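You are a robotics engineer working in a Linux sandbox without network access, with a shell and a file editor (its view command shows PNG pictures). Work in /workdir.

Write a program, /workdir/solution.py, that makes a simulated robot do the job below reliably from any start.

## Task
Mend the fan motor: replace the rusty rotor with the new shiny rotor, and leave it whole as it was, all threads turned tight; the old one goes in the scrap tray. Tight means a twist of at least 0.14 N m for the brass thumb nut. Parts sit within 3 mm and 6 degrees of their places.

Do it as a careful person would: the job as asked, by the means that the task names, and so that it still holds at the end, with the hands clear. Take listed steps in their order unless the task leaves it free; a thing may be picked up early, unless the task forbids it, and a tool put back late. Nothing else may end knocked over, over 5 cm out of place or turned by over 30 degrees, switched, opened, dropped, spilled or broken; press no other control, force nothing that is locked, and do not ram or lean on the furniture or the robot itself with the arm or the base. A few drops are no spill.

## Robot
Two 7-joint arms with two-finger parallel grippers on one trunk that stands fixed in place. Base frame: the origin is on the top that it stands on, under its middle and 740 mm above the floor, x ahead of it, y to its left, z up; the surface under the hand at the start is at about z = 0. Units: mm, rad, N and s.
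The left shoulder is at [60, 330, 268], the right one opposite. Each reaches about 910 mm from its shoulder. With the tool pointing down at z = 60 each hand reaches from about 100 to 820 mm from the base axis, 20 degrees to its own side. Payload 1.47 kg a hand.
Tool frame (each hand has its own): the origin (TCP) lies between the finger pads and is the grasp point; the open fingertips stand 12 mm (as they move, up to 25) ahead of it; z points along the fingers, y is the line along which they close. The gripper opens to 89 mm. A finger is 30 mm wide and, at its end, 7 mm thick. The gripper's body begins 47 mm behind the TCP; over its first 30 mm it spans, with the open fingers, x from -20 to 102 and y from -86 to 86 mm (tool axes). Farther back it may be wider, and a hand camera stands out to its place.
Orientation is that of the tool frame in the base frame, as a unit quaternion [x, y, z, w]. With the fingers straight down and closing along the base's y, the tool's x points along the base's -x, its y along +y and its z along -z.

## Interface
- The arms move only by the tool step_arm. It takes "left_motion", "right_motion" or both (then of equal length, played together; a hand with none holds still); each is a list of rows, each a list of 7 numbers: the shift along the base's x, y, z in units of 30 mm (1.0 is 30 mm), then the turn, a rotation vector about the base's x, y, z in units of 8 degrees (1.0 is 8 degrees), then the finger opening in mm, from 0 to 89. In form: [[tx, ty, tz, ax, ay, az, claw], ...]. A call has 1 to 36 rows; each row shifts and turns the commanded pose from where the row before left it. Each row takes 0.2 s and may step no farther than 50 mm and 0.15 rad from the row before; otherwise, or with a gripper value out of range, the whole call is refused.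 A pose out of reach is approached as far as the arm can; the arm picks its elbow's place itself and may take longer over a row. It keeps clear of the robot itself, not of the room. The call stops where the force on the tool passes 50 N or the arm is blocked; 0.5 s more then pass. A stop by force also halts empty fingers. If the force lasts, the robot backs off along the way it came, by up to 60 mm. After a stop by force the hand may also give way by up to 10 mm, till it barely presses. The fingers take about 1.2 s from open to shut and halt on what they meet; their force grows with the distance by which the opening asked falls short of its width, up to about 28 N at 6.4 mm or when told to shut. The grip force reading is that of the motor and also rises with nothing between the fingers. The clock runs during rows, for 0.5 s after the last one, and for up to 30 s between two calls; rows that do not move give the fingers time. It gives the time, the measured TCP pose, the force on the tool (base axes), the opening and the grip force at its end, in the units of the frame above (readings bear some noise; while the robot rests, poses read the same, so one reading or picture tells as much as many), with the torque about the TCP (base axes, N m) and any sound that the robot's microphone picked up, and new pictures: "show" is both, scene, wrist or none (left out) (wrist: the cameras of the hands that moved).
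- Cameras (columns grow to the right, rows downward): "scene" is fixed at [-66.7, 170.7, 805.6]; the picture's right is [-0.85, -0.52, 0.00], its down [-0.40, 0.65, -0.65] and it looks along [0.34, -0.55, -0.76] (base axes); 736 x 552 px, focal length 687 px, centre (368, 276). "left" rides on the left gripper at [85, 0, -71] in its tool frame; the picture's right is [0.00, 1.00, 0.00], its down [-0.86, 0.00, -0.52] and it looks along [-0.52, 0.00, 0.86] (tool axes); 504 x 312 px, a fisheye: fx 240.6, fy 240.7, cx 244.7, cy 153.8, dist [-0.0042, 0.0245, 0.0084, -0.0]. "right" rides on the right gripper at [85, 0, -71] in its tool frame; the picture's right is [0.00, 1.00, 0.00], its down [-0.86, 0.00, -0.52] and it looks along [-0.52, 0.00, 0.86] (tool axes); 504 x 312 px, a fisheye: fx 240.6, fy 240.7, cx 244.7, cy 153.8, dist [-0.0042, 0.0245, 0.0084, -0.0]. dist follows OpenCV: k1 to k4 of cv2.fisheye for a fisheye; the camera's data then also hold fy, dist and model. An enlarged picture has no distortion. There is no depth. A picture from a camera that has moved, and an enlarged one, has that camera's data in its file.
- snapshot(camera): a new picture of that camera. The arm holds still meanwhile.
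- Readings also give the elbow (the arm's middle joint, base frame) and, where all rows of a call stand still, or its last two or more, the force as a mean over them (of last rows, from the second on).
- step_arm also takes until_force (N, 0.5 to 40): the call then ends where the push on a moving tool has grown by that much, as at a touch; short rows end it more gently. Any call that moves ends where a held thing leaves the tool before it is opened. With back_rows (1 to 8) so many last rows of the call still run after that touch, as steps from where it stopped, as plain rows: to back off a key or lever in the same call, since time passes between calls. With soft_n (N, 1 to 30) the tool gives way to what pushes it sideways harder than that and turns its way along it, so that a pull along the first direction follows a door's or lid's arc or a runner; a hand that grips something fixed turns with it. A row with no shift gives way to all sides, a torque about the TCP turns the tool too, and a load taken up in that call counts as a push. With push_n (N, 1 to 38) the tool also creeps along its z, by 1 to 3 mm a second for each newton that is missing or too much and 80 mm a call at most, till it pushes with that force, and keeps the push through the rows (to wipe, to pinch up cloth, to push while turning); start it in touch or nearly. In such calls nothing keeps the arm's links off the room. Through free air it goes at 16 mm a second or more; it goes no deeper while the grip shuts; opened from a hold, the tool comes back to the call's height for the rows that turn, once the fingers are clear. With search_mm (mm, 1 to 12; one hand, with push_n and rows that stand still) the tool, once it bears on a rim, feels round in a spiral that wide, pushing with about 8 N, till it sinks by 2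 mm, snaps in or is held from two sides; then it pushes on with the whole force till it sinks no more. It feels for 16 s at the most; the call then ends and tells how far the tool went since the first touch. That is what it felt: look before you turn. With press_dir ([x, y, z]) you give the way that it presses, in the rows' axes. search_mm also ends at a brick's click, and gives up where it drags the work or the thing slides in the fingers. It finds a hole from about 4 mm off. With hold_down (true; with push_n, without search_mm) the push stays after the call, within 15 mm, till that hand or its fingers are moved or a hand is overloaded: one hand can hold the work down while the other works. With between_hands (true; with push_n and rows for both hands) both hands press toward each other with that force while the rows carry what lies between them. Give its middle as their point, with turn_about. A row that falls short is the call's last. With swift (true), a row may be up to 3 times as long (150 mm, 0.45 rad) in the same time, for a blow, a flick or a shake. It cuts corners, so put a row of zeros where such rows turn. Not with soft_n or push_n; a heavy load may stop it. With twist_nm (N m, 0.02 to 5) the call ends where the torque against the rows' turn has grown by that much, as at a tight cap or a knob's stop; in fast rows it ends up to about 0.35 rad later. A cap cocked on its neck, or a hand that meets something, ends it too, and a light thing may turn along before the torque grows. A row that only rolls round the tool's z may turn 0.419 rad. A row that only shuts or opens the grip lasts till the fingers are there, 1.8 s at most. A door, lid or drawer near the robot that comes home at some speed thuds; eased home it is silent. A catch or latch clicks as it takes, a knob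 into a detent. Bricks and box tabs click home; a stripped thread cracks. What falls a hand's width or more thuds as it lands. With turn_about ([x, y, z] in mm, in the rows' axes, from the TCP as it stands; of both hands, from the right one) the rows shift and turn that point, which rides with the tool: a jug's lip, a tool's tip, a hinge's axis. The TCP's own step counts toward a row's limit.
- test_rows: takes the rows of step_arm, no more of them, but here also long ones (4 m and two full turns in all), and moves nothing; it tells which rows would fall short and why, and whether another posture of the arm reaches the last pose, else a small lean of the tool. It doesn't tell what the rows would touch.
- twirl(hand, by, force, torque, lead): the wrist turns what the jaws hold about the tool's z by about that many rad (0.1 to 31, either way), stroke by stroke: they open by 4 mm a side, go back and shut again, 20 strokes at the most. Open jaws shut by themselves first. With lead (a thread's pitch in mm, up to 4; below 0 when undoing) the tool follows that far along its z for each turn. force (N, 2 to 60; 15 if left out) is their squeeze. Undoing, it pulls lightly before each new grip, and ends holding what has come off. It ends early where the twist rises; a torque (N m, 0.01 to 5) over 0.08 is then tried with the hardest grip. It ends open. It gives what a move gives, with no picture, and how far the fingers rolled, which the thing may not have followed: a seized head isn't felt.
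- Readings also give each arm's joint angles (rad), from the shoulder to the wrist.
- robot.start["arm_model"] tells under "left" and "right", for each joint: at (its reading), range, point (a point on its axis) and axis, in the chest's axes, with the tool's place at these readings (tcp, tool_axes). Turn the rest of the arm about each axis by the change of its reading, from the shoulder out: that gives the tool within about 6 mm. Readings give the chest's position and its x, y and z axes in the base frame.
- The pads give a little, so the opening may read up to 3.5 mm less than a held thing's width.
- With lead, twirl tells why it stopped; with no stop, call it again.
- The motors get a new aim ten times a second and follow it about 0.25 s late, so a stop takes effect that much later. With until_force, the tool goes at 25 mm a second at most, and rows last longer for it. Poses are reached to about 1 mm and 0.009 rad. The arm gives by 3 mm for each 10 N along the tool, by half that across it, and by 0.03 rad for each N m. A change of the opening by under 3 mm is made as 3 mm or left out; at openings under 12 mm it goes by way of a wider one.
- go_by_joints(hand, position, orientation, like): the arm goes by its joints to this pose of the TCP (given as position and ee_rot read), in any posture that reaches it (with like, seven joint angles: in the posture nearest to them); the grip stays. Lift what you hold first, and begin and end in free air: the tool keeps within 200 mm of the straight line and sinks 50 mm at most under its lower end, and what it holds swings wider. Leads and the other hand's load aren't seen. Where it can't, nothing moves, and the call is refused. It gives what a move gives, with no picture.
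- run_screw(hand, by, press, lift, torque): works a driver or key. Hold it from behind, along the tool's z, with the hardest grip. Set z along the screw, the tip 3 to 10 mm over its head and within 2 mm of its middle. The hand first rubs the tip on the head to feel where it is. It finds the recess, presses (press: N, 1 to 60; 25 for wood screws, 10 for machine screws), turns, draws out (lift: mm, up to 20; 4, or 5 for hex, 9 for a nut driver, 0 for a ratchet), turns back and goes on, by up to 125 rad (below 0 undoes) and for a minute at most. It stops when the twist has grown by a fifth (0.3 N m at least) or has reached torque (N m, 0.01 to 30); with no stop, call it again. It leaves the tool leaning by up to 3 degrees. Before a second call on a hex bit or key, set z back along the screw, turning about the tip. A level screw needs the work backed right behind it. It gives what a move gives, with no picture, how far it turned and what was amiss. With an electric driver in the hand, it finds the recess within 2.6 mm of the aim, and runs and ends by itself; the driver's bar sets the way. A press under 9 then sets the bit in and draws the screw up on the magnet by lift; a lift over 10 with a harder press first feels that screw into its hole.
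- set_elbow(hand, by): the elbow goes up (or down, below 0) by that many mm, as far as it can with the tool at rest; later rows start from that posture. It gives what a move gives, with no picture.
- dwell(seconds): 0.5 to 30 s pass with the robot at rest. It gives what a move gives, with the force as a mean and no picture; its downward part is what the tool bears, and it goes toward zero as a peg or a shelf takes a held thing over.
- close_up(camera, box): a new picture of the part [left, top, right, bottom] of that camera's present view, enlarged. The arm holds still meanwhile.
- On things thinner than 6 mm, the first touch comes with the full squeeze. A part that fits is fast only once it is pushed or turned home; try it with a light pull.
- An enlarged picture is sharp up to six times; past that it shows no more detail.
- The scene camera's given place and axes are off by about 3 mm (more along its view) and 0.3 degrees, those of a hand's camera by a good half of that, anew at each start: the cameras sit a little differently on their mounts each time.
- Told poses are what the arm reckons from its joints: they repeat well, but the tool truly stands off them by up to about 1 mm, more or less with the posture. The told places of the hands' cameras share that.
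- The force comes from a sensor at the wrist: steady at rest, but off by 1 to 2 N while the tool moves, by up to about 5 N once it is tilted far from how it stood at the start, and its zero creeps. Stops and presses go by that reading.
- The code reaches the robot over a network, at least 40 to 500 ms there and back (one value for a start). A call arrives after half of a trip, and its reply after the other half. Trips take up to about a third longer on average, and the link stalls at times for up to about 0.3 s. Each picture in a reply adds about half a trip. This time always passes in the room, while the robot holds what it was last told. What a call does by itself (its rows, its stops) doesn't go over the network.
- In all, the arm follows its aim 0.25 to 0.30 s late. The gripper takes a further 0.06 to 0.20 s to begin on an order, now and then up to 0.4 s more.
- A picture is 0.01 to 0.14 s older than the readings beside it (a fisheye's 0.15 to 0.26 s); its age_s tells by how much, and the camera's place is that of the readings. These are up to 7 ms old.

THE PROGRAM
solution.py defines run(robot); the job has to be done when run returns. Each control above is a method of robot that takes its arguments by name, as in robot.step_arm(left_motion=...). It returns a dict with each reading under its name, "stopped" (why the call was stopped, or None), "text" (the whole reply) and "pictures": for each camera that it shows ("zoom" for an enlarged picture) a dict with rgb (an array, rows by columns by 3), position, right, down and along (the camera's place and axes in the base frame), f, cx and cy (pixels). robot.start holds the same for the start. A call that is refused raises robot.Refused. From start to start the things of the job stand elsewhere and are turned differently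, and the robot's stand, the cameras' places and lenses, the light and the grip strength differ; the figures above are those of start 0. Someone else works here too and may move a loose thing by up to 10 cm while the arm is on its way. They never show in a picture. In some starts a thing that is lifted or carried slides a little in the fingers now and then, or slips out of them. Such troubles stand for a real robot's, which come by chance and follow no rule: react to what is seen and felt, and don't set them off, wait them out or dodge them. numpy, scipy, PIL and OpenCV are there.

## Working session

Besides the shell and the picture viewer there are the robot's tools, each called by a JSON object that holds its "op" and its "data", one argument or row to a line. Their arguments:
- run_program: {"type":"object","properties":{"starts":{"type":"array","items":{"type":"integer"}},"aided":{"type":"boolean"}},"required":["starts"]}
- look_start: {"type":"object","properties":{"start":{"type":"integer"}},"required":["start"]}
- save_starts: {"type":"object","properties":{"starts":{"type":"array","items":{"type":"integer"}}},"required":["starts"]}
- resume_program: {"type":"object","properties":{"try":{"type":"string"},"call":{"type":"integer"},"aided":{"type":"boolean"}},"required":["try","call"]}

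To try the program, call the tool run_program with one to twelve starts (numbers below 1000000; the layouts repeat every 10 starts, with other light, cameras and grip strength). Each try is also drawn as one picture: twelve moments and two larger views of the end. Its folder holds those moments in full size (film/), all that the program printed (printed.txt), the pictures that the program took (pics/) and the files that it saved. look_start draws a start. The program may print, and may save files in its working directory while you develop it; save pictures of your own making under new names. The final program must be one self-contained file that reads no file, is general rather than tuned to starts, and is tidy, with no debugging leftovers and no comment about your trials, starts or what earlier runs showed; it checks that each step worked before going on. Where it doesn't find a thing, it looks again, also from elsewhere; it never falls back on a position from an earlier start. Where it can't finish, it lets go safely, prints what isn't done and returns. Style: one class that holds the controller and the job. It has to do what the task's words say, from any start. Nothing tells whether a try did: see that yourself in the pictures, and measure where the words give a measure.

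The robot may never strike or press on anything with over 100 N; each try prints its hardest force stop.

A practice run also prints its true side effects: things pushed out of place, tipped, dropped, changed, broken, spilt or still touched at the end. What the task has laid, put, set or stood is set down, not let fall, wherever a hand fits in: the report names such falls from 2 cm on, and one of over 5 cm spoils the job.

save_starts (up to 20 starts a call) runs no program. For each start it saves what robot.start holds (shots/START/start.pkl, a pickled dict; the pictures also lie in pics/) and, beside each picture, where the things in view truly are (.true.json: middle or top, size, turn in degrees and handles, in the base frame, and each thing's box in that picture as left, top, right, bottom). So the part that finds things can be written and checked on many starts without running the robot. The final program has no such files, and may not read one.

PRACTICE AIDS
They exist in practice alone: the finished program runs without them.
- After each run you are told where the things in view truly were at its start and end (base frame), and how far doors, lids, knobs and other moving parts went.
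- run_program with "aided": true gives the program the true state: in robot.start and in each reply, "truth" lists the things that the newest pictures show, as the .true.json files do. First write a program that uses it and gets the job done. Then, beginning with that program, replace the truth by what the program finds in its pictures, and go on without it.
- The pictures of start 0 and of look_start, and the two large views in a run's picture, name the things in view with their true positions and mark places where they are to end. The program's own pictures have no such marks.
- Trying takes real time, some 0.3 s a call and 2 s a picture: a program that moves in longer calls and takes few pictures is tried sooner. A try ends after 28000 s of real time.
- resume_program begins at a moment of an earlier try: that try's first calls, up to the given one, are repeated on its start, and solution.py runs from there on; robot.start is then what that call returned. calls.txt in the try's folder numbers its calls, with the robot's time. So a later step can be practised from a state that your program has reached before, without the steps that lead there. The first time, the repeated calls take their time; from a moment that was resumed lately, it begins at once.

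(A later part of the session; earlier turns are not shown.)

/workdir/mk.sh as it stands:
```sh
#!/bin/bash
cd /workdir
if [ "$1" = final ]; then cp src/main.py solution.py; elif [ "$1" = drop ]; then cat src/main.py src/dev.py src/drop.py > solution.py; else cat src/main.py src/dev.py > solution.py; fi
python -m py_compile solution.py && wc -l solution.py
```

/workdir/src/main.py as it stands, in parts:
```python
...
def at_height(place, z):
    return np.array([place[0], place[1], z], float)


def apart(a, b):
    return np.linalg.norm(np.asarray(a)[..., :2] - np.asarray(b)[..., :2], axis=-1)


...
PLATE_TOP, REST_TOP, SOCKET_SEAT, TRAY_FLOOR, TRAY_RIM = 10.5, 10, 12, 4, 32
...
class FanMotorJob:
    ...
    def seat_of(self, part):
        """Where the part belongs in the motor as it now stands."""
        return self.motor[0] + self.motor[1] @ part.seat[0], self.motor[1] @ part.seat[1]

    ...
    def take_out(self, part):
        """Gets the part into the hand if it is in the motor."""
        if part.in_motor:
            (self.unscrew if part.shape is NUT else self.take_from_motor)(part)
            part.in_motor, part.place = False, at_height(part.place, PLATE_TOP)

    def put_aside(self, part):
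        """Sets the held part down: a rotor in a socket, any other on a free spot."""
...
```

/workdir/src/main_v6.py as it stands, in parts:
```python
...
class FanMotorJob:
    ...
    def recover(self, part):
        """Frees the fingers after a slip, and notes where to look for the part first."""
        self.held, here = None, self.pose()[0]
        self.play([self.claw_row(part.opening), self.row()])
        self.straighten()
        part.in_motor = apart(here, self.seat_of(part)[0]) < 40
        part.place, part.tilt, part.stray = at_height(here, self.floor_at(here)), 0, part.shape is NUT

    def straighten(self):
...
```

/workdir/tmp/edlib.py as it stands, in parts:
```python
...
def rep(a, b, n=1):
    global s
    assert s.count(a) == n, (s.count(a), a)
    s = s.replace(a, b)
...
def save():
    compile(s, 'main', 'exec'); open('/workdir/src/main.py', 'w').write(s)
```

```bash
cd /workdir && cat src/dev.py src/drop.py ev.sh lg.sh tmp/edlib.py tmp/drops.py tmp/rs.py
```

```text
# ======================= development wrapper (never in the final file) =======================
import functools, traceback, time as _time, pickle as _pickle
np.set_printoptions(precision=2, suppress=True, linewidth=250)
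_LOG = open('log.txt', 'w', buffering=1)
def _w(*a): print(*a, file=_LOG)
def _f(x):
    if isinstance(x, SimpleNamespace): return getattr(x, 'name', 'view')
    if isinstance(x, np.ndarray):
        if x.shape == (3, 3): return 'yaw%.1f/tilt%.1f' % (yaw_of(x), np.degrees(np.arccos(min(1, abs(x[2, 2])))))
        return str(x) if x.size < 8 else 'arr%d' % len(x)
    if isinstance(x, (tuple, list)): return '(' + ' '.join(_f(v) for v in x) + ')' if len(x) < 8 else 'list%d' % len(x)
    if isinstance(x, (float, np.floating)): return '%.2f' % x
    return str(x)[:40]
class _Proxy:
    def __init__(s, robot):
        s.r = robot; s.start = robot.start; s.Refused = robot.Refused; s.n = 0; s.truth = {}; s.job = None; s.t0 = _time.time()
        s.note_truth(robot.start)
    def note_truth(s, r):
        seen = {}
        for t in r.get('truth') or []:
            if 'centre' in t and t['name'] not in ('blue work t-shirt',):
                seen.setdefault(t['name'], []).append((*[int(v) for v in t['centre']], int(t.get('yaw', 0)), t.get('tilt')))
        for k, v in seen.items():
            if not set(v) <= set(s.truth.get(k, [])):
                _w('        T', k, ' '.join(str(x).replace(' ', '') for x in v)); s.truth[k] = v
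    def __getattr__(s, name):
        def call(**kw):
            try: r = getattr(s.r, name)(**kw)
            except s.Refused as e:
                _w('      REFUSED', name, str(e)[:300]); raise
            s.n += 1; h = s.job.hand
            extra = {k: v for k, v in kw.items() if k in ('until_force', 'twist_nm', 'push_n', 'search_mm', 'box', 'by')}
            rows = kw.get(h + '_motion')
            if name == 'test_rows': _w('   %3d test' % s.n, r['text'][:160].replace('\n', ' '))
            elif name == 'dwell': pass
            elif name in ('snapshot', 'close_up'): _w('   %3d' % s.n, name, kw.get('box', ''))
            else:
                R = Rotation.from_quat(r[h + '_ee_rot']).as_matrix()
                txt = [l for l in r['text'].split('\n') if not l.startswith(('left_', 'right_', 'chest', 't:', 'stops so far', 'truth')) and l.strip() and 'joints allow' not in l]
                _w('   %3d %s%s t%.1f r%.0f' % (s.n, name[:4], len(rows) if rows else '', r['t'], _time.time() - s.t0), np.array(r[h + '_position']), _f(R), 'F', np.array(r[h + '_contact_force']), 'T', np.array(r[h + '_ft_torque']), 'op', r[h + '_opening'], r[h + '_grip_force'], 'q3 %.2f' % r[h + '_joint angles'][2], extra or '', ' | '.join(txt)[:330])
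            s.note_truth(r)
            return r
        return call
def _trace(fn, name, skip=0, enter=False):
    @functools.wraps(fn)
    def g(*a, **k):
        if enter: _w('==', name, *[_f(x) for x in a[skip:]])
        out = fn(*a, **k)
        if out is not None: _w('      ->', name, *([] if enter else [_f(x) for x in a[skip:][:3]]), '=>', _f(out))
        return out
    return g
_search0 = search; _search1 = _trace(search, 'search', 1)
import sys as _sys
def search(*a, **k): return (_search0 if _sys._getframe(1).f_code.co_name == '<genexpr>' else _search1)(*a, **k)
_best0 = best_of
def best_of(ms):
    ms = list(ms); b = _best0(ms)
    _w('      -> best', _f(b), {t: round(max(m[2] for m in ms if m[3] == t), 2) for t in {m[3] for m in ms}} if len(b) > 3 else '')
    return b
fit = _trace(fit, 'fit', 1)
for _n in ('sight_stray rescue stray_grip lay_down rescue_rotor stand_in_socket shows_in_tray try_to_take take_out hover feel_shaft sight_in_hand square_cover is_seated stand_in_tray lean_over let_go visit_tray locate fetch insert put_on run_down take_off cover_is_on plan_spots grip_on_stud allow_for_slide make_room upright_grip survey calibrate study_rest choose_spot sight close_on release take_from_motor pick_up put_aside check_in_hand lower_into put_in_motor stroke_range unscrew screw_on tighten scrap visit_motor visit_rest recover'.split()):
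    if hasattr(FanMotorJob, _n): setattr(FanMotorJob, _n, _trace(getattr(FanMotorJob, _n), _n, 1, True))
_note = FanMotorJob.note
def _note2(self, reply, aim=None):
    try: _note(self, reply, aim)
    finally:
        if aim is not None: _E.write('%d %s\n' % (self.robot.n, ' '.join('%.2f' % v for v in (*(self.pose()[0] - aim[0]), *np.degrees(rotvec_of(self.pose()[1] @ aim[1].T))))))
        if self.held is not None and self.hold is not None:
            here, facing = self.pose(); p = here + facing @ self.hold[0]
            key = {'nut': 'brass thumb nut', 'cover': 'motor end cover', 'spacer': 'nylon spacer'}.get(self.held.name.split()[-1], self.held.name)
            ts = [t for t in reply.get('truth') or [] if t['name'] == key and 'centre' in t]
            if ts:
                t = min(ts, key=lambda t: np.linalg.norm(np.array(t['centre']) - p))
                _H.write('%d %s %s tilt %s\n' % (self.robot.n, self.held.name, np.round(facing.T @ (np.array(t['centre']) - p) + [0, 0, self.held.height / 2], 1), t.get('tilt')))
FanMotorJob.note = _note2
_E = open('err.txt', 'w', buffering=1); _H = open('hold.txt', 'w', buffering=1)
import copy as _copy
_STATES = {}; _RESUME = None
def _keep(name):
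    fn = getattr(FanMotorJob, name)
    def g(self, *a, **k):
        _STATES.setdefault((self.robot.n, name, a[0].name if a else ''), _pickle.dumps({k_: v for k_, v in vars(self).items() if k_ not in ('robot', 'reply', 'troubles')}))
        return fn(self, *a, **k)
    setattr(FanMotorJob, name, g)
for _n in 'take_off put_aside scrap put_on pick_up insert run_down recover'.split(): _keep(_n)
def _slim(start):
    return {k: ({c: {**p, 'rgb': np.zeros(p['rgb'].shape, np.uint8)} for c, p in v.items()} if k == 'pictures' else v) for k, v in start.items() if k != 'truth'}
def run(robot):
    p = _Proxy(robot); p.job = FanMotorJob(p)
    if _RESUME:
        import base64, zlib
        _, p.n, state, p.start = min(_pickle.loads(zlib.decompress(base64.b64decode(_RESUME))), key=lambda e: abs(e[0] - robot.start['t']))
        vars(p.job).update(_pickle.loads(state)); p.job.troubles = RuntimeError, InterruptedError, p.Refused
        fresh = FanMotorJob(p)
        for a, b in zip(p.job.parts, fresh.parts):
            for k, v in vars(b).items():
                if k not in ('place', 'rot', 'seat', 'spot', 'in_motor', 'handled', 'tilt', 'stray') or not hasattr(a, k): setattr(a, k, v)
    try: p.job.run()
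    except Exception:
        _w(traceback.format_exc()); print(traceback.format_exc().strip().split('\n')[-1])
    print('calls', p.n, 't', p.job.reply['t'], 'real', round(_time.time() - p.t0))
    _pickle.dump((_STATES, _slim(p.start)), open('states.pkl', 'wb'))

# ---- practice only: opens the fingers on the way, to exercise the recovery
import random as _random
_swing0 = FanMotorJob.swing
_DROPS = {}
def _swing(self, place):
    part = self.held
    if part is not None and not part.stray and apart(place, self.aim[0]) > 60:
        key = (part.name, _PHASE[0])
        rng = _random.Random(repr((key, round(self.robot.start['pictures']['scene']['position'][0], 1), self.robot.n)))
        if key not in _DROPS and rng.random() < _P.get(part.name.split()[-1], 0):
            _DROPS[key] = 1
            way = place - self.aim[0]; n = int(np.linalg.norm(way) / 45) + 1
            rot = rotvec_of(pointing_down(self.outward(place)) @ self.aim[1].T)
            k = rng.randint(1, n)
            rows = [self.row(way / n, rot / n * min(1, 0.14 * n / max(np.linalg.norm(rot), 1e-6))) for _ in range(min(k + 2, n))] + [self.row()] * 2
            rows = [r[:6] + [0 if i < k else part.width + 10] for i, r in enumerate(rows)]
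            _w('== DROP', part.name, k, 'of', n)
            self.robot.step_arm(**{self.hand + '_motion': rows})
            self.note(self.robot.step_arm(**{self.hand + '_motion': [self.claw_row(0)]}))
    return _swing0(self, place)
FanMotorJob.swing = _swing
_PHASE = [None]
_persist0 = FanMotorJob.persist
def _persist(self, step, part):
    _PHASE[0] = getattr(step, '__name__', '') + str(self.robot.n)
    n = len(_DROPS); _persist0(self, step, part)
    if len(_DROPS) > n: _w('== RECOVERED', part.name)
FanMotorJob.persist = _persist
_print0 = print
def print(*a, **k):
    if 'slipped out' not in str(a[0]) or 'file' in k: _print0(*a, **k)
_P = {'nut': 0.5, 'cover': 0.4, 'spacer': 0.6, 'rotor': 0.7}
#!/bin/bash
# ev.sh rundir : compact list of notable events
python - "$1" <<'P'
import sys,re
n=0; out=[]
for l in open(f'runs/{sys.argv[1]}/log.txt'):
    w=l.split()
    if not w: continue
    if w[0].isdigit(): n=int(w[0])
    if w[0]=='==' and w[1] in('sight','insert','close_on','recover','tighten','grip_on_stud'): cur={w[1]:' '.join(w[2:5])[:18]}; last={**globals().get('last',{}),**cur}
    if w[0]=='==' and w[1]=='recover': out.append(f'{n}:SLIP {last["recover"]}')
    if w[0]=='->' and w[-1]=='False': out.append(f'{n}:{w[1]}-({last.get(w[1],"").split("(")[0].strip()})')
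    if 'search_mm' in l: out.append(f'{n}:spiral')
    if 'REFUSED' in l: out.append(f'{n}:REFUSED')
    if 'heard' in l: out.append(f'{n}:'+re.search(r'heard: \w+',l).group(0))
    if 'out of reach' in l and ' test ' not in l: out.append(f'{n}:short')
prev=None
for l in open(f'runs/{sys.argv[1]}/hold.txt'):
    m=re.match(r'(\d+) (.*) \[(.*)\] tilt (\w+)',l); v=[float(x) for x in m[3].split()]
    big=(abs(v[0])>2.2 or abs(v[1])>2.2 or abs(v[2])>2.5 or int(m[4])>3) and max(map(abs,v))<30 and 'rusty' not in m[2]
    if big and prev!=m[2]: out.append(f'{m[1]}:HOLD {m[2]} {v} t{m[4]}')
    prev=m[2] if big else None
print(sys.argv[1],' | '.join(sorted(out,key=lambda s:int(s.split(':')[0]))))
P
#!/bin/bash
# lg.sh run from-call to-call [exclude] [width]
awk -v a=$2 -v b=$3 '{ if ($1 ~ /^[0-9]+$/) n=$1; if (n>=a && n<=b) print }' runs/$1/log.txt | sed -E "s/ +/ /g; s/\[ /[/g; s/ \]/]/g; s/ r[0-9]+ / /; s/ t[0-9]+\.[0-9] / /; s/ q3 [-0-9.]+//; s/stopped in row ([0-9]+) \((right|left) hand\): the force on the tool changed.*/TOUCH\1/; s/\{'until_force': ([0-9.]+)\}/uf\1/; s/\/tilt0.0//g; s/brass thumb //; s/motor end //" | grep -v -E "${4:-^$}" | cut -c1-${5:-170}
s = open('/workdir/src/main.py').read()
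def rep(a, b, n=1):
    global s
    assert s.count(a) == n, (s.count(a), a)
    s = s.replace(a, b)
def between(a, b, new):
    global s
    i = s.index(a); j = s.index(b, i)
    s = s[:i] + new + s[j:]
def save():
    compile(s, 'main', 'exec'); open('/workdir/src/main.py', 'w').write(s)
import glob,re,sys
key={'nut':'brass thumb nut','cover':'motor end cover','spacer':'nylon spacer'}
for d in sorted(glob.glob('runs/'+sys.argv[1]+'_start*')):
    L=open(d+'/log.txt').read().split('\n'); n=0; cur=None
    def flush(res):
        global cur
        if cur: print(d[-3:],cur['n'],cur['name'],cur['k'],'hand',cur.get('hand'),'->',cur.get('T'),res,n-cur['n'])
        cur=None
    for l in L:
        w=l.split()
        if w and w[0].isdigit():
            n=int(w[0])
            if cur and 'hand' not in cur and '[' in l: cur['hand']=tuple(int(float(v)) for v in re.search(r'\[([^]]*)\]',l)[1].split())
        if l.startswith('== DROP'):
            flush('again'); m=re.match(r'== DROP (.*) (\d+) of (\d+)',l); cur=dict(n=n,name=m[1],k=m[2]+'/'+m[3])
        if cur and w and w[0]=='T' and key.get(cur['name'].split()[-1],cur['name']) in l and not cur.get('fix'): cur['T']=l[l.index('('):]
        if cur and l.startswith('== close_on'): cur['fix']=1
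        if l.startswith('== RECOVERED'): flush('ok')
    flush('FAIL')
"""rs.py RUN from to : compact story of a recovery"""
import sys,re
run,a,b=sys.argv[1],int(sys.argv[2]),int(sys.argv[3]); n=0; out=[]; lastT={}
def nums(s): return re.sub(r'(-?\d+)\.\d*(?=[\s\]/)]|$)',r'\1',re.sub(r'\s+',' ',s)).replace('[ ','[').replace(' ]',']')
prev=''
for l in open(f'runs/{run}/log.txt'):
    w=l.split()
    if not w: continue
    if w[0].isdigit(): n=int(w[0])
    if not a<=n<=b: continue
    if w[0]=='==' and w[1] in('locate','lay_down','recover','DROP','make_room','RECOVERED'): out.append(f'\n{n}:{w[1]}'+(' '+w[-1] if w[1]=='lay_down' else ''))
    elif w[:2]==['->','best'] : prev=l
    elif w[:2]==['->','sight_stray']:
        m=re.search(r'\((\[.*\]) yaw\S+ (\S+) (\S+) (\S+)\)',prev); out.append(f'{n}:stray{"+" if w[-1]=="True" else "-"}{nums(m[1])}{m[2]}'+(f' t{m[3]} y{float(m[4]):.0f}' if w[-1]=='True' else ''))
    elif w[:2]==['->','sight'] and w[-1]=='True': out.append('sight+')
    elif w[:2]==['->','stray_grip'] or w[:2]==['->','upright_grip']: out.append(w[1][0]+'grip'+nums(l.split('=>')[1]).strip())
    elif w[:2]==['->','close_on']: out.append('close'+('+' if w[-1]=='True' else '-'))
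    elif w[0].isdigit() and w[1]=='test' and 'every row' not in l: out.append('x')
    elif w[0].isdigit() and 'stopped in' in l: out.append('touch@%d'%float(re.search(r'\[([^]]*)\]',l)[1].split()[2]))
    elif w[0]=='T':
        k=l.split('(')[0]; v=set(re.findall(r'\([^)]*\)',l)); new=v-lastT.get(k,set()); first=k not in lastT; lastT[k]=v
        new=[x for x in new if int(x.split(',')[2])<45 or 'leaflet' in k or 'body' in k]
        if new and (not first or len(sys.argv)>4): out.append('T'+w[2][:4]+''.join(new))
print(' '.join(out).replace('x x','xx').replace('x x','xx'))
```

```bash
cd /workdir && diff src/main_v8b.py src/main.py | head -500; ls; ls runs 2>/dev/null | tail
```

```text
7c7
< from functools import cache
---
> from functools import cache, partial
328c328
<     ARM_LENGTH = 620                # how far out the hand gets at that height
---
>     ARM_RANGE = 135, 620            # how far from its shoulder the hand gets at that height
332a333
>     LEANS = (0, -7), (-25, 5), (0, 7), (25, -6), (45, -8)   # each with the place of a stray part across the pads
387c388,389
<         return min(abs(self.reading('opening') - width) for width in (part.width, 2 * part.radius)) < 2.5
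---
>         opening = self.reading('opening')
>         return 5 < opening < 2 * part.radius + 5 if part.stray else abs(opening - part.width) < 2.5
456c458
<         ends = [(self.outward(place), apart(place, self.shoulder())) for place in (self.aim[0], tcp)]
---
>         ends = [(self.outward(place), apart(place, self.shoulder())) for place in (self.aim[0], self.nearest_to(tcp))]
479,480c481,482
<     def swing(self, place):
<         """Goes by the joints to a place, or as near as arm and wall allow, and ends with the camera outward."""
---
>     def nearest_to(self, place):
>         """The place nearest to this one that arm and wall allow for a hand that is high up and points down."""
482a485,490
>         radius = apart(place, self.shoulder())
>         return place + yawed(self.outward(place))[:, 0] * (np.clip(radius, *self.ARM_RANGE) - radius)
> 
>     def swing(self, place):
>         """Goes by the joints to a place, or as near as it can, and ends with the camera outward."""
>         place = self.nearest_to(place)
484d491
<         place = place - rot[:, 0] * max(apart(place, self.shoulder()) - self.ARM_LENGTH, 0)
553a561
>                 least = max(least - 0.08, 0.45)
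569c577
<         self.tray = self.follow('scrap tray', TRAY, self.tray, 260, 180, 0.45)
---
>         self.tray = self.follow('scrap tray', TRAY, self.tray, 260, 180, 0.7)
655c663
<         """Keeps a spot free for each part that comes off, clear of all else that was seen on the table."""
---
>         """Keeps a spot free for each part that comes off, clear of other things and of the table behind them."""
657c665,667
<         self.clutter = self.clutter[strange & (outside(self.rest, REST_HALF, self.clutter) > 15)]
---
>         seen = self.clutter[strange & (outside(self.rest, REST_HALF, self.clutter) > 15)]
>         self.clutter = np.vstack([seen, *(seen[seen[:, 0] > 340] + [behind, 0, 0] for behind in (48, 96))])
>         self.visit_tray()
671,673d680
<     def rest_discs(self):
<         return [(socket, 14, 30) for socket in self.socket_places()]
< 
692c699
<         return np.min([own - 215, self.ARM_LENGTH - own, other - 245, apart(places, (0, 0)) - 115,
---
>         return np.min([np.maximum(own - 215, -60), self.ARM_RANGE[1] - own, other - 245, apart(places, (0, 0)) - 115,
695c702
<     def obstacles(self, part):
---
>     def obstacles(self, part, spots=True):
697,698c704,706
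<         (motor, rot), tray = self.motor, self.tray
<         things = [(motor, 40, self.motor_top()[2] - 3), (motor, 8, SHAFT_TOP), ((25, 0), 55, 400)]
---
>         motor, rot = self.motor
>         things = [(motor, 40, self.motor_top()[2] - 3), ((25, 0), 55, 400)]
>         things += [(motor, 8, SHAFT_TOP) for rotor in self.rotors if rotor.in_motor]
700d707
<         things += [(tray[0] + tray[1] @ point, 5, TRAY_RIM) for point in TRAY[:, :3]]
702c709,710
<         things += [(self.wall[0] - 5000 * self.wall[1][:, 1], 5030, 900), *self.rest_discs(), *self.loose_discs(part)]
---
>         things += [(socket, 14, 30) for socket in self.socket_places()]
>         things += [(self.wall[0] - 5000 * self.wall[1][:, 1], 5030, 900), *self.loose_discs(part)]
704c712
<                    if other is not part and other.spot is not None and not other.handled]
---
>                    if spots and other is not part and other.spot is not None and not other.handled]
706a715,723
>     def hidden(self, part, eye, places):
>         """Tells at which of these places something that stands around would hide the part from the eye."""
>         things, places = self.obstacles(part, spots=False), places[..., None, :] + 5 * UP
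>         ray = eye - places
>         nearest = np.sum((things[:, :2] - places[..., :2]) * ray[..., :2], -1) / (apart(eye, places) ** 2 + 1)
>         over = (things[:, 3] - places[..., 2]) / ray[..., 2]
>         gaps = apart(places + np.clip(nearest, 0, over)[..., None] * ray, things) - things[:, 2]
>         return np.any((over > 0) & (gaps < 2), -1)
> 
709a727
>         tops = np.r_[things[:, 3] + 3, PLATE_TOP, REST_TOP, TRAY_RIM + 3]
712c730,731
<             gaps = apart(points[:, None], things) - things[:, 2]
---
>             gaps = np.c_[apart(points[:, None], things) - things[:, 2], outside(self.motor, PLATE_HALF, points),
>                          outside(self.rest, REST_HALF, points), np.abs(outside(self.tray, TRAY_HALF, points) + 2) - 4]
714,715c733
<             yield np.min(gaps[points[:, 2:] < things[:, 3] + 3],
<                          initial=off_clutter.min() - 20 * np.mean(off_clutter < 5))
---
>             yield np.min(gaps[points[:, 2:] < tops], initial=off_clutter.min() - 20 * np.mean(off_clutter < 5) ** 0.5)
717,718c735,736
<     def first_feasible(self, part, grips, gaps):
<         """The first of these grips that is in reach and untried, with the widest of these gaps round it; or None."""
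---
>     def best_grip(self, part, grips, wanted, least=-22):
>         """Of the untried grips in reach, the first with the wanted gap round it, or else the roomiest; or None."""
721,725c739,741
<         for wider, gap in zip((np.inf, *gaps), gaps):
<             for grip, room in zip(grips, self.hand_room(part, grips)):
<                 if gap < room <= wider and self.can_get_to(*grip[:2]):
<                     return grip
<         return None
---
>         rooms = np.minimum(list(self.hand_room(part, grips)), wanted)
>         return next((grips[k] for k in np.argsort(-rooms, kind='stable')
>                      if rooms[k] > least and self.can_get_to(*grips[k][:2])), None)
727c743
<     def upright_grip(self, part, place, gaps):
---
>     def upright_grip(self, part, place, least):
730c746
<         return self.first_feasible(part, [(place + part.grip * UP, facing, part.opening) for facing in facings], gaps)
---
>         return self.best_grip(part, [(place + part.grip * UP, facing, part.opening) for facing in facings], 14, least)
747c763
<         usable = (leeway > 5) & (room > 20)
---
>         usable = (leeway > 5) & (room > 20) & (grid[:, 0] > 120 * part.stray)
753c769
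<             if grip := self.upright_grip(part, place, (14, 12)):
---
>             if grip := self.upright_grip(part, place, 12):
772,773c788,789
<     def sight_stray(self, part, reach):
<         """Seeks the part in each of its tilts; tells whether it is there."""
---
>     def sight_stray(self, part, reach, tilts):
>         """Seeks the part in each of these tilts; tells whether it is there."""
776c792,793
<         ways = [(tilt, outward + twist) for tilt in part.tilts
---
>         ray, hidden = part.place - view.eye, partial(self.hidden, part, view.eye)
>         ways = [(tilt, outward + twist) for tilt in tilts
779c796
<             (*search(view, outline(part, *way, part.place - view.eye), part.place, reach, 0.35 + size / 80), *way)
---
>             (*search(view, outline(part, *way, ray), part.place, reach, 0.35 + size / 80, ruled_out=hidden), *way)
783c800,802
<         part.place, part.rot, part.tilt, part.stray = place, yawed(yaw), tilt, True
---
>         floor = self.floor_at(place) if place[2] < TRAY_RIM else place[2]
>         part.place = at_height(place + ray * (floor - place[2]) / ray[2], floor)
>         part.rot, part.tilt, part.stray = yawed(yaw), tilt, True
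789,790c808,809
<             return np.any([self.leeway(places) < -85, KDTree(self.clutter[:, :2]).query(places[..., :2])[0] < 8,
<                            *(apart(places, place) < radius + 4 for place, radius, _ in known)], 0)
---
>             return np.any([self.leeway(places) < -85, KDTree(self.clutter[:, :2]).query(places[..., :2])[0] < 6,
>                            self.hidden(part, view.eye, places), *(apart(places, place) < 15 for place in tried)], 0)
795c814
<         last, known = at_height(part.place, 5), self.rest_discs() + self.loose_discs(part)
---
>         last, tried = at_height(part.place, 5), []
802,805c821,824
<         around = [last + distance * yawed(yaw)[:, 0] for distance in (130, 260) for yaw in range(0, 360, 60)]
<         around = [place for place in around if self.leeway(place) > -75 and apart(self.clutter, place).min() > 40]
<         perches = [self.motor_top()] if part.bore else []
<         for lookout in (last, *perches, self.motor[0], self.rest[0], self.tray[0], *around):
---
>         around = [np.array([x, last[1] + y, 5]) for y in sorted(range(-675, 676, 150), key=abs) for x in (170, 320)]
>         around = [place for place in around if self.leeway(place) > -75 and apart(self.clutter, place).min() > 25]
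>         perches = [self.motor_top()] if part.tilts else []
>         for lookout in (last, *perches, *around):
807c826
<             view, on_motor = self.look(lookout, 360), lookout[2] > TRAY_RIM
---
>             view, on_motor = self.look(lookout, 400), lookout[2] > TRAY_RIM
809,810c828,829
<                 place, part.rot, score = search(view, shape, lookout, 36 if on_motor else 130, step, yaws, ruled_out)
<                 if score < (0.4 if part is self.cover else 0.55):
---
>                 place, part.rot, score = search(view, shape, lookout, 36 if on_motor else 150, step, yaws, ruled_out)
>                 if score < (0.55 if part is self.spacer else 0.42):
813c832
<                 known.append((place, 6, 0))
---
>                 tried.append(place)
820c839
<             if self.sight(part, 12) or part.tilts and self.sight_stray(part, 22):
---
>             if not part.stray and self.sight(part, 12) or part.tilts and self.sight_stray(part, 22, part.tilts):
829c848
<         if self.move(tcp, until_force=4) and not (grip and self.aim[0][2] < tcp[2] + part.radius / 2):
---
>         if self.move(tcp, until_force=4) and not (grip and self.aim[0][2] < tcp[2] + 1.3 * part.radius):
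834a854
>             self.blocked.append((tcp, facing))
888c908
<         if not (grip := self.upright_grip(part, part.place, (14, 9, 5, 2, -2, -6, -12, -22))):
---
>         if not (grip := self.upright_grip(part, part.place, 0 if part.bore else -22)):
908c928
<         for _ in range(10):
---
>         for _ in range(14):
1046c1066
<         part.in_motor, part.tilt, part.stray = apart(here, self.seat_of(part)[0]) < 40, 0, part.shape is NUT
---
>         part.in_motor, part.tilt, part.stray = apart(here, self.seat_of(part)[0]) < 40, 0, part.bore > 0
1061,1066c1081,1082
<     def stray_grip(self, part, ways=None, within=180):
<         """A grip across a stray part within this angle of the hand's turn, or None.
< 
<         A way is a lean, a place along the part and a twist.
<         """
<         twists = (0, 180) if part.tilt % 180 else self.TWISTS
---
>     def stray_grip(self, part, twists, alongs=(0,), leans=LEANS):
>         """A grip at a stray part, with one of these twists against it and at one of these places along it; or None."""
1068,1074c1084,1089
<         for lean, along, twist in ways or product((0, -25), (0, 50) if part in self.rotors else (0,), twists):
<             facing, x = pointing_down(yaw_of(part.rot) + twist, lean), 4 if lean else -7
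<             ahead = self.FINGERS + (depth + (15 - x) * facing[2, 0]) / facing[2, 2]
<             if angle_between(facing, self.aim[1]) <= within:
<                 grips.append((part.place + part.radius * UP + along * part.rot[:, 0] - facing @ (x, 0, ahead), facing,
<                               part.opening if along else max(part.opening, 2.7 * part.radius)))
<         return self.first_feasible(part, grips, (6, 0, -8, -22))
---
>         for along, twist, (lean, x) in product(alongs, twists, leans):
>             facing = pointing_down(yaw_of(part.rot) + twist, lean)
>             ahead = self.FINGERS + (depth - 15 * abs(facing[2, 0]) - x * facing[2, 0]) / facing[2, 2]
>             grips.append((part.place + part.radius * UP + along * part.rot[:, 0] - facing @ (x, 0, ahead), facing,
>                           part.opening if along else max(part.opening, 2.7 * part.radius)))
>         return self.best_grip(part, grips, 2)
1078,1091c1093,1103
<         for _ in range(3):
<             if not (grip := self.stray_grip(part)):
<                 break
<             self.hover(*grip)
<             if not self.sight_stray(part, 8):
<                 break
<             if not part.tilt and part.place[2] in (0, REST_TOP) and self.upright_grip(part, part.place, (-3,)):
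<                 part.stray = False
<                 break
<             if (grip := self.stray_grip(part, within=23)) and self.close_on(part, grip):
<                 top_rises = part is self.spacer or part.tilt == 180 or grip[1][:, 0] @ part.rot[:, 0] > 0
<                 self.lay_down(part, min(lean_of(grip[1]) + part.tilt * top_rises, 66))
<                 break
<             self.straighten()
---
>         if not (grip := self.stray_grip(part, (0, 180, 90, -90, 60, -60, 120, -120, 30, -30, 150, -150))):
>             return
>         self.hover(*grip)
>         if not (part.tilt % 180 or self.sight_stray(part, 6, [tilt for tilt in part.tilts if not tilt % 180])):
>             self.blocked.append(grip[:2])
>         elif not part.tilt and part.place[2] in (0, REST_TOP) and self.upright_grip(part, part.place, 1):
>             part.stray = False
>         elif self.close_on(part, grip):
>             toward = np.cos(np.radians(yaw_of(grip[1]) - yaw_of(part.rot)))
>             top_rises = part.tilt == 180 or (abs(toward) if part is self.spacer else toward) > 0.95
>             self.lay_down(part, min(lean_of(grip[1]) + part.tilt * top_rises, 66))
1097,1098c1109,1110
<         raising = level and self.stray_grip(rotor, [(-25, 50, 0)])
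<         if not (grip := raising or self.stray_grip(rotor)):
---
>         raising = level and self.stray_grip(rotor, [0], [50], self.LEANS[1:2])
>         if not (grip := raising or self.stray_grip(rotor, (0, 180), (0, 50, 70), self.LEANS[:3])):
1127c1139
<         if not (grip := self.first_feasible(part, grips, (10, 0, -15))):
---
>         if not (grip := self.best_grip(part, grips, 10, -15)):
__pycache__
data
ev.sh
ins.py
lg.sh
lib0.py
mk.sh
mkres.py
mont.py
ortho.py
pics
runs
shots
solution.py
src
start0
tmp
util.py
zp.py
039_start152
039_start153
039_start154
039_start155
039_start156
039_start157
039_start158
039_start159
040_start3
041_start3
```

```bash
cd /workdir/tmp && cat > e82.py <<'E'
from edlib import *
rep("""            part.in_motor, part.place = False, at_height(part.place, PLATE_TOP)
""", """            part.in_motor, part.place = False, at_height(part.place, PLATE_TOP)
            part.stray = part.bore > 0 and not self.held
""")
rep("""        part.in_motor, part.tilt, part.stray = apart(here, self.seat_of(part)[0]) < 40, 0, part.bore > 0
""", """        part.in_motor = apart(here, self.seat_of(part)[0]) < 40
        part.tilt, part.stray = 0, part.bore > 0 and not part.in_motor
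""")
save()
E
python e82.py && cd .. && ./mk.sh drop; grep -h -A12 "== locate cover" runs/03[1-9]*/log.txt | grep -- "-> search" | awk '{print $NF}' | tr -d ')' | sort -n | tr '\n' ' ' | cut -c1-900
```

```text
1485 solution.py
0.04 0.04 0.18 0.20 0.24 0.24 0.24 0.26 0.28 0.29 0.91 0.91 0.92 0.93 0.93 0.93 0.93 0.94 0.94 0.94 0.94 0.94 0.95 0.95 0.95 0.95 0.95 0.95 0.95 0.95 0.95 0.95 0.95 0.95 0.95 0.95 0.96 0.96 0.96 0.96 0.96 0.96 0.96 0.96 0.96 0.96 0.96 0.96 0.96 0.96 0.96 0.96 0.96 0.96 0.96 0.96 0.96 0.96 0.96 0.96 0.96 0.96 0.96 0.96 0.96 0.96 0.96 0.96 0.96 
```

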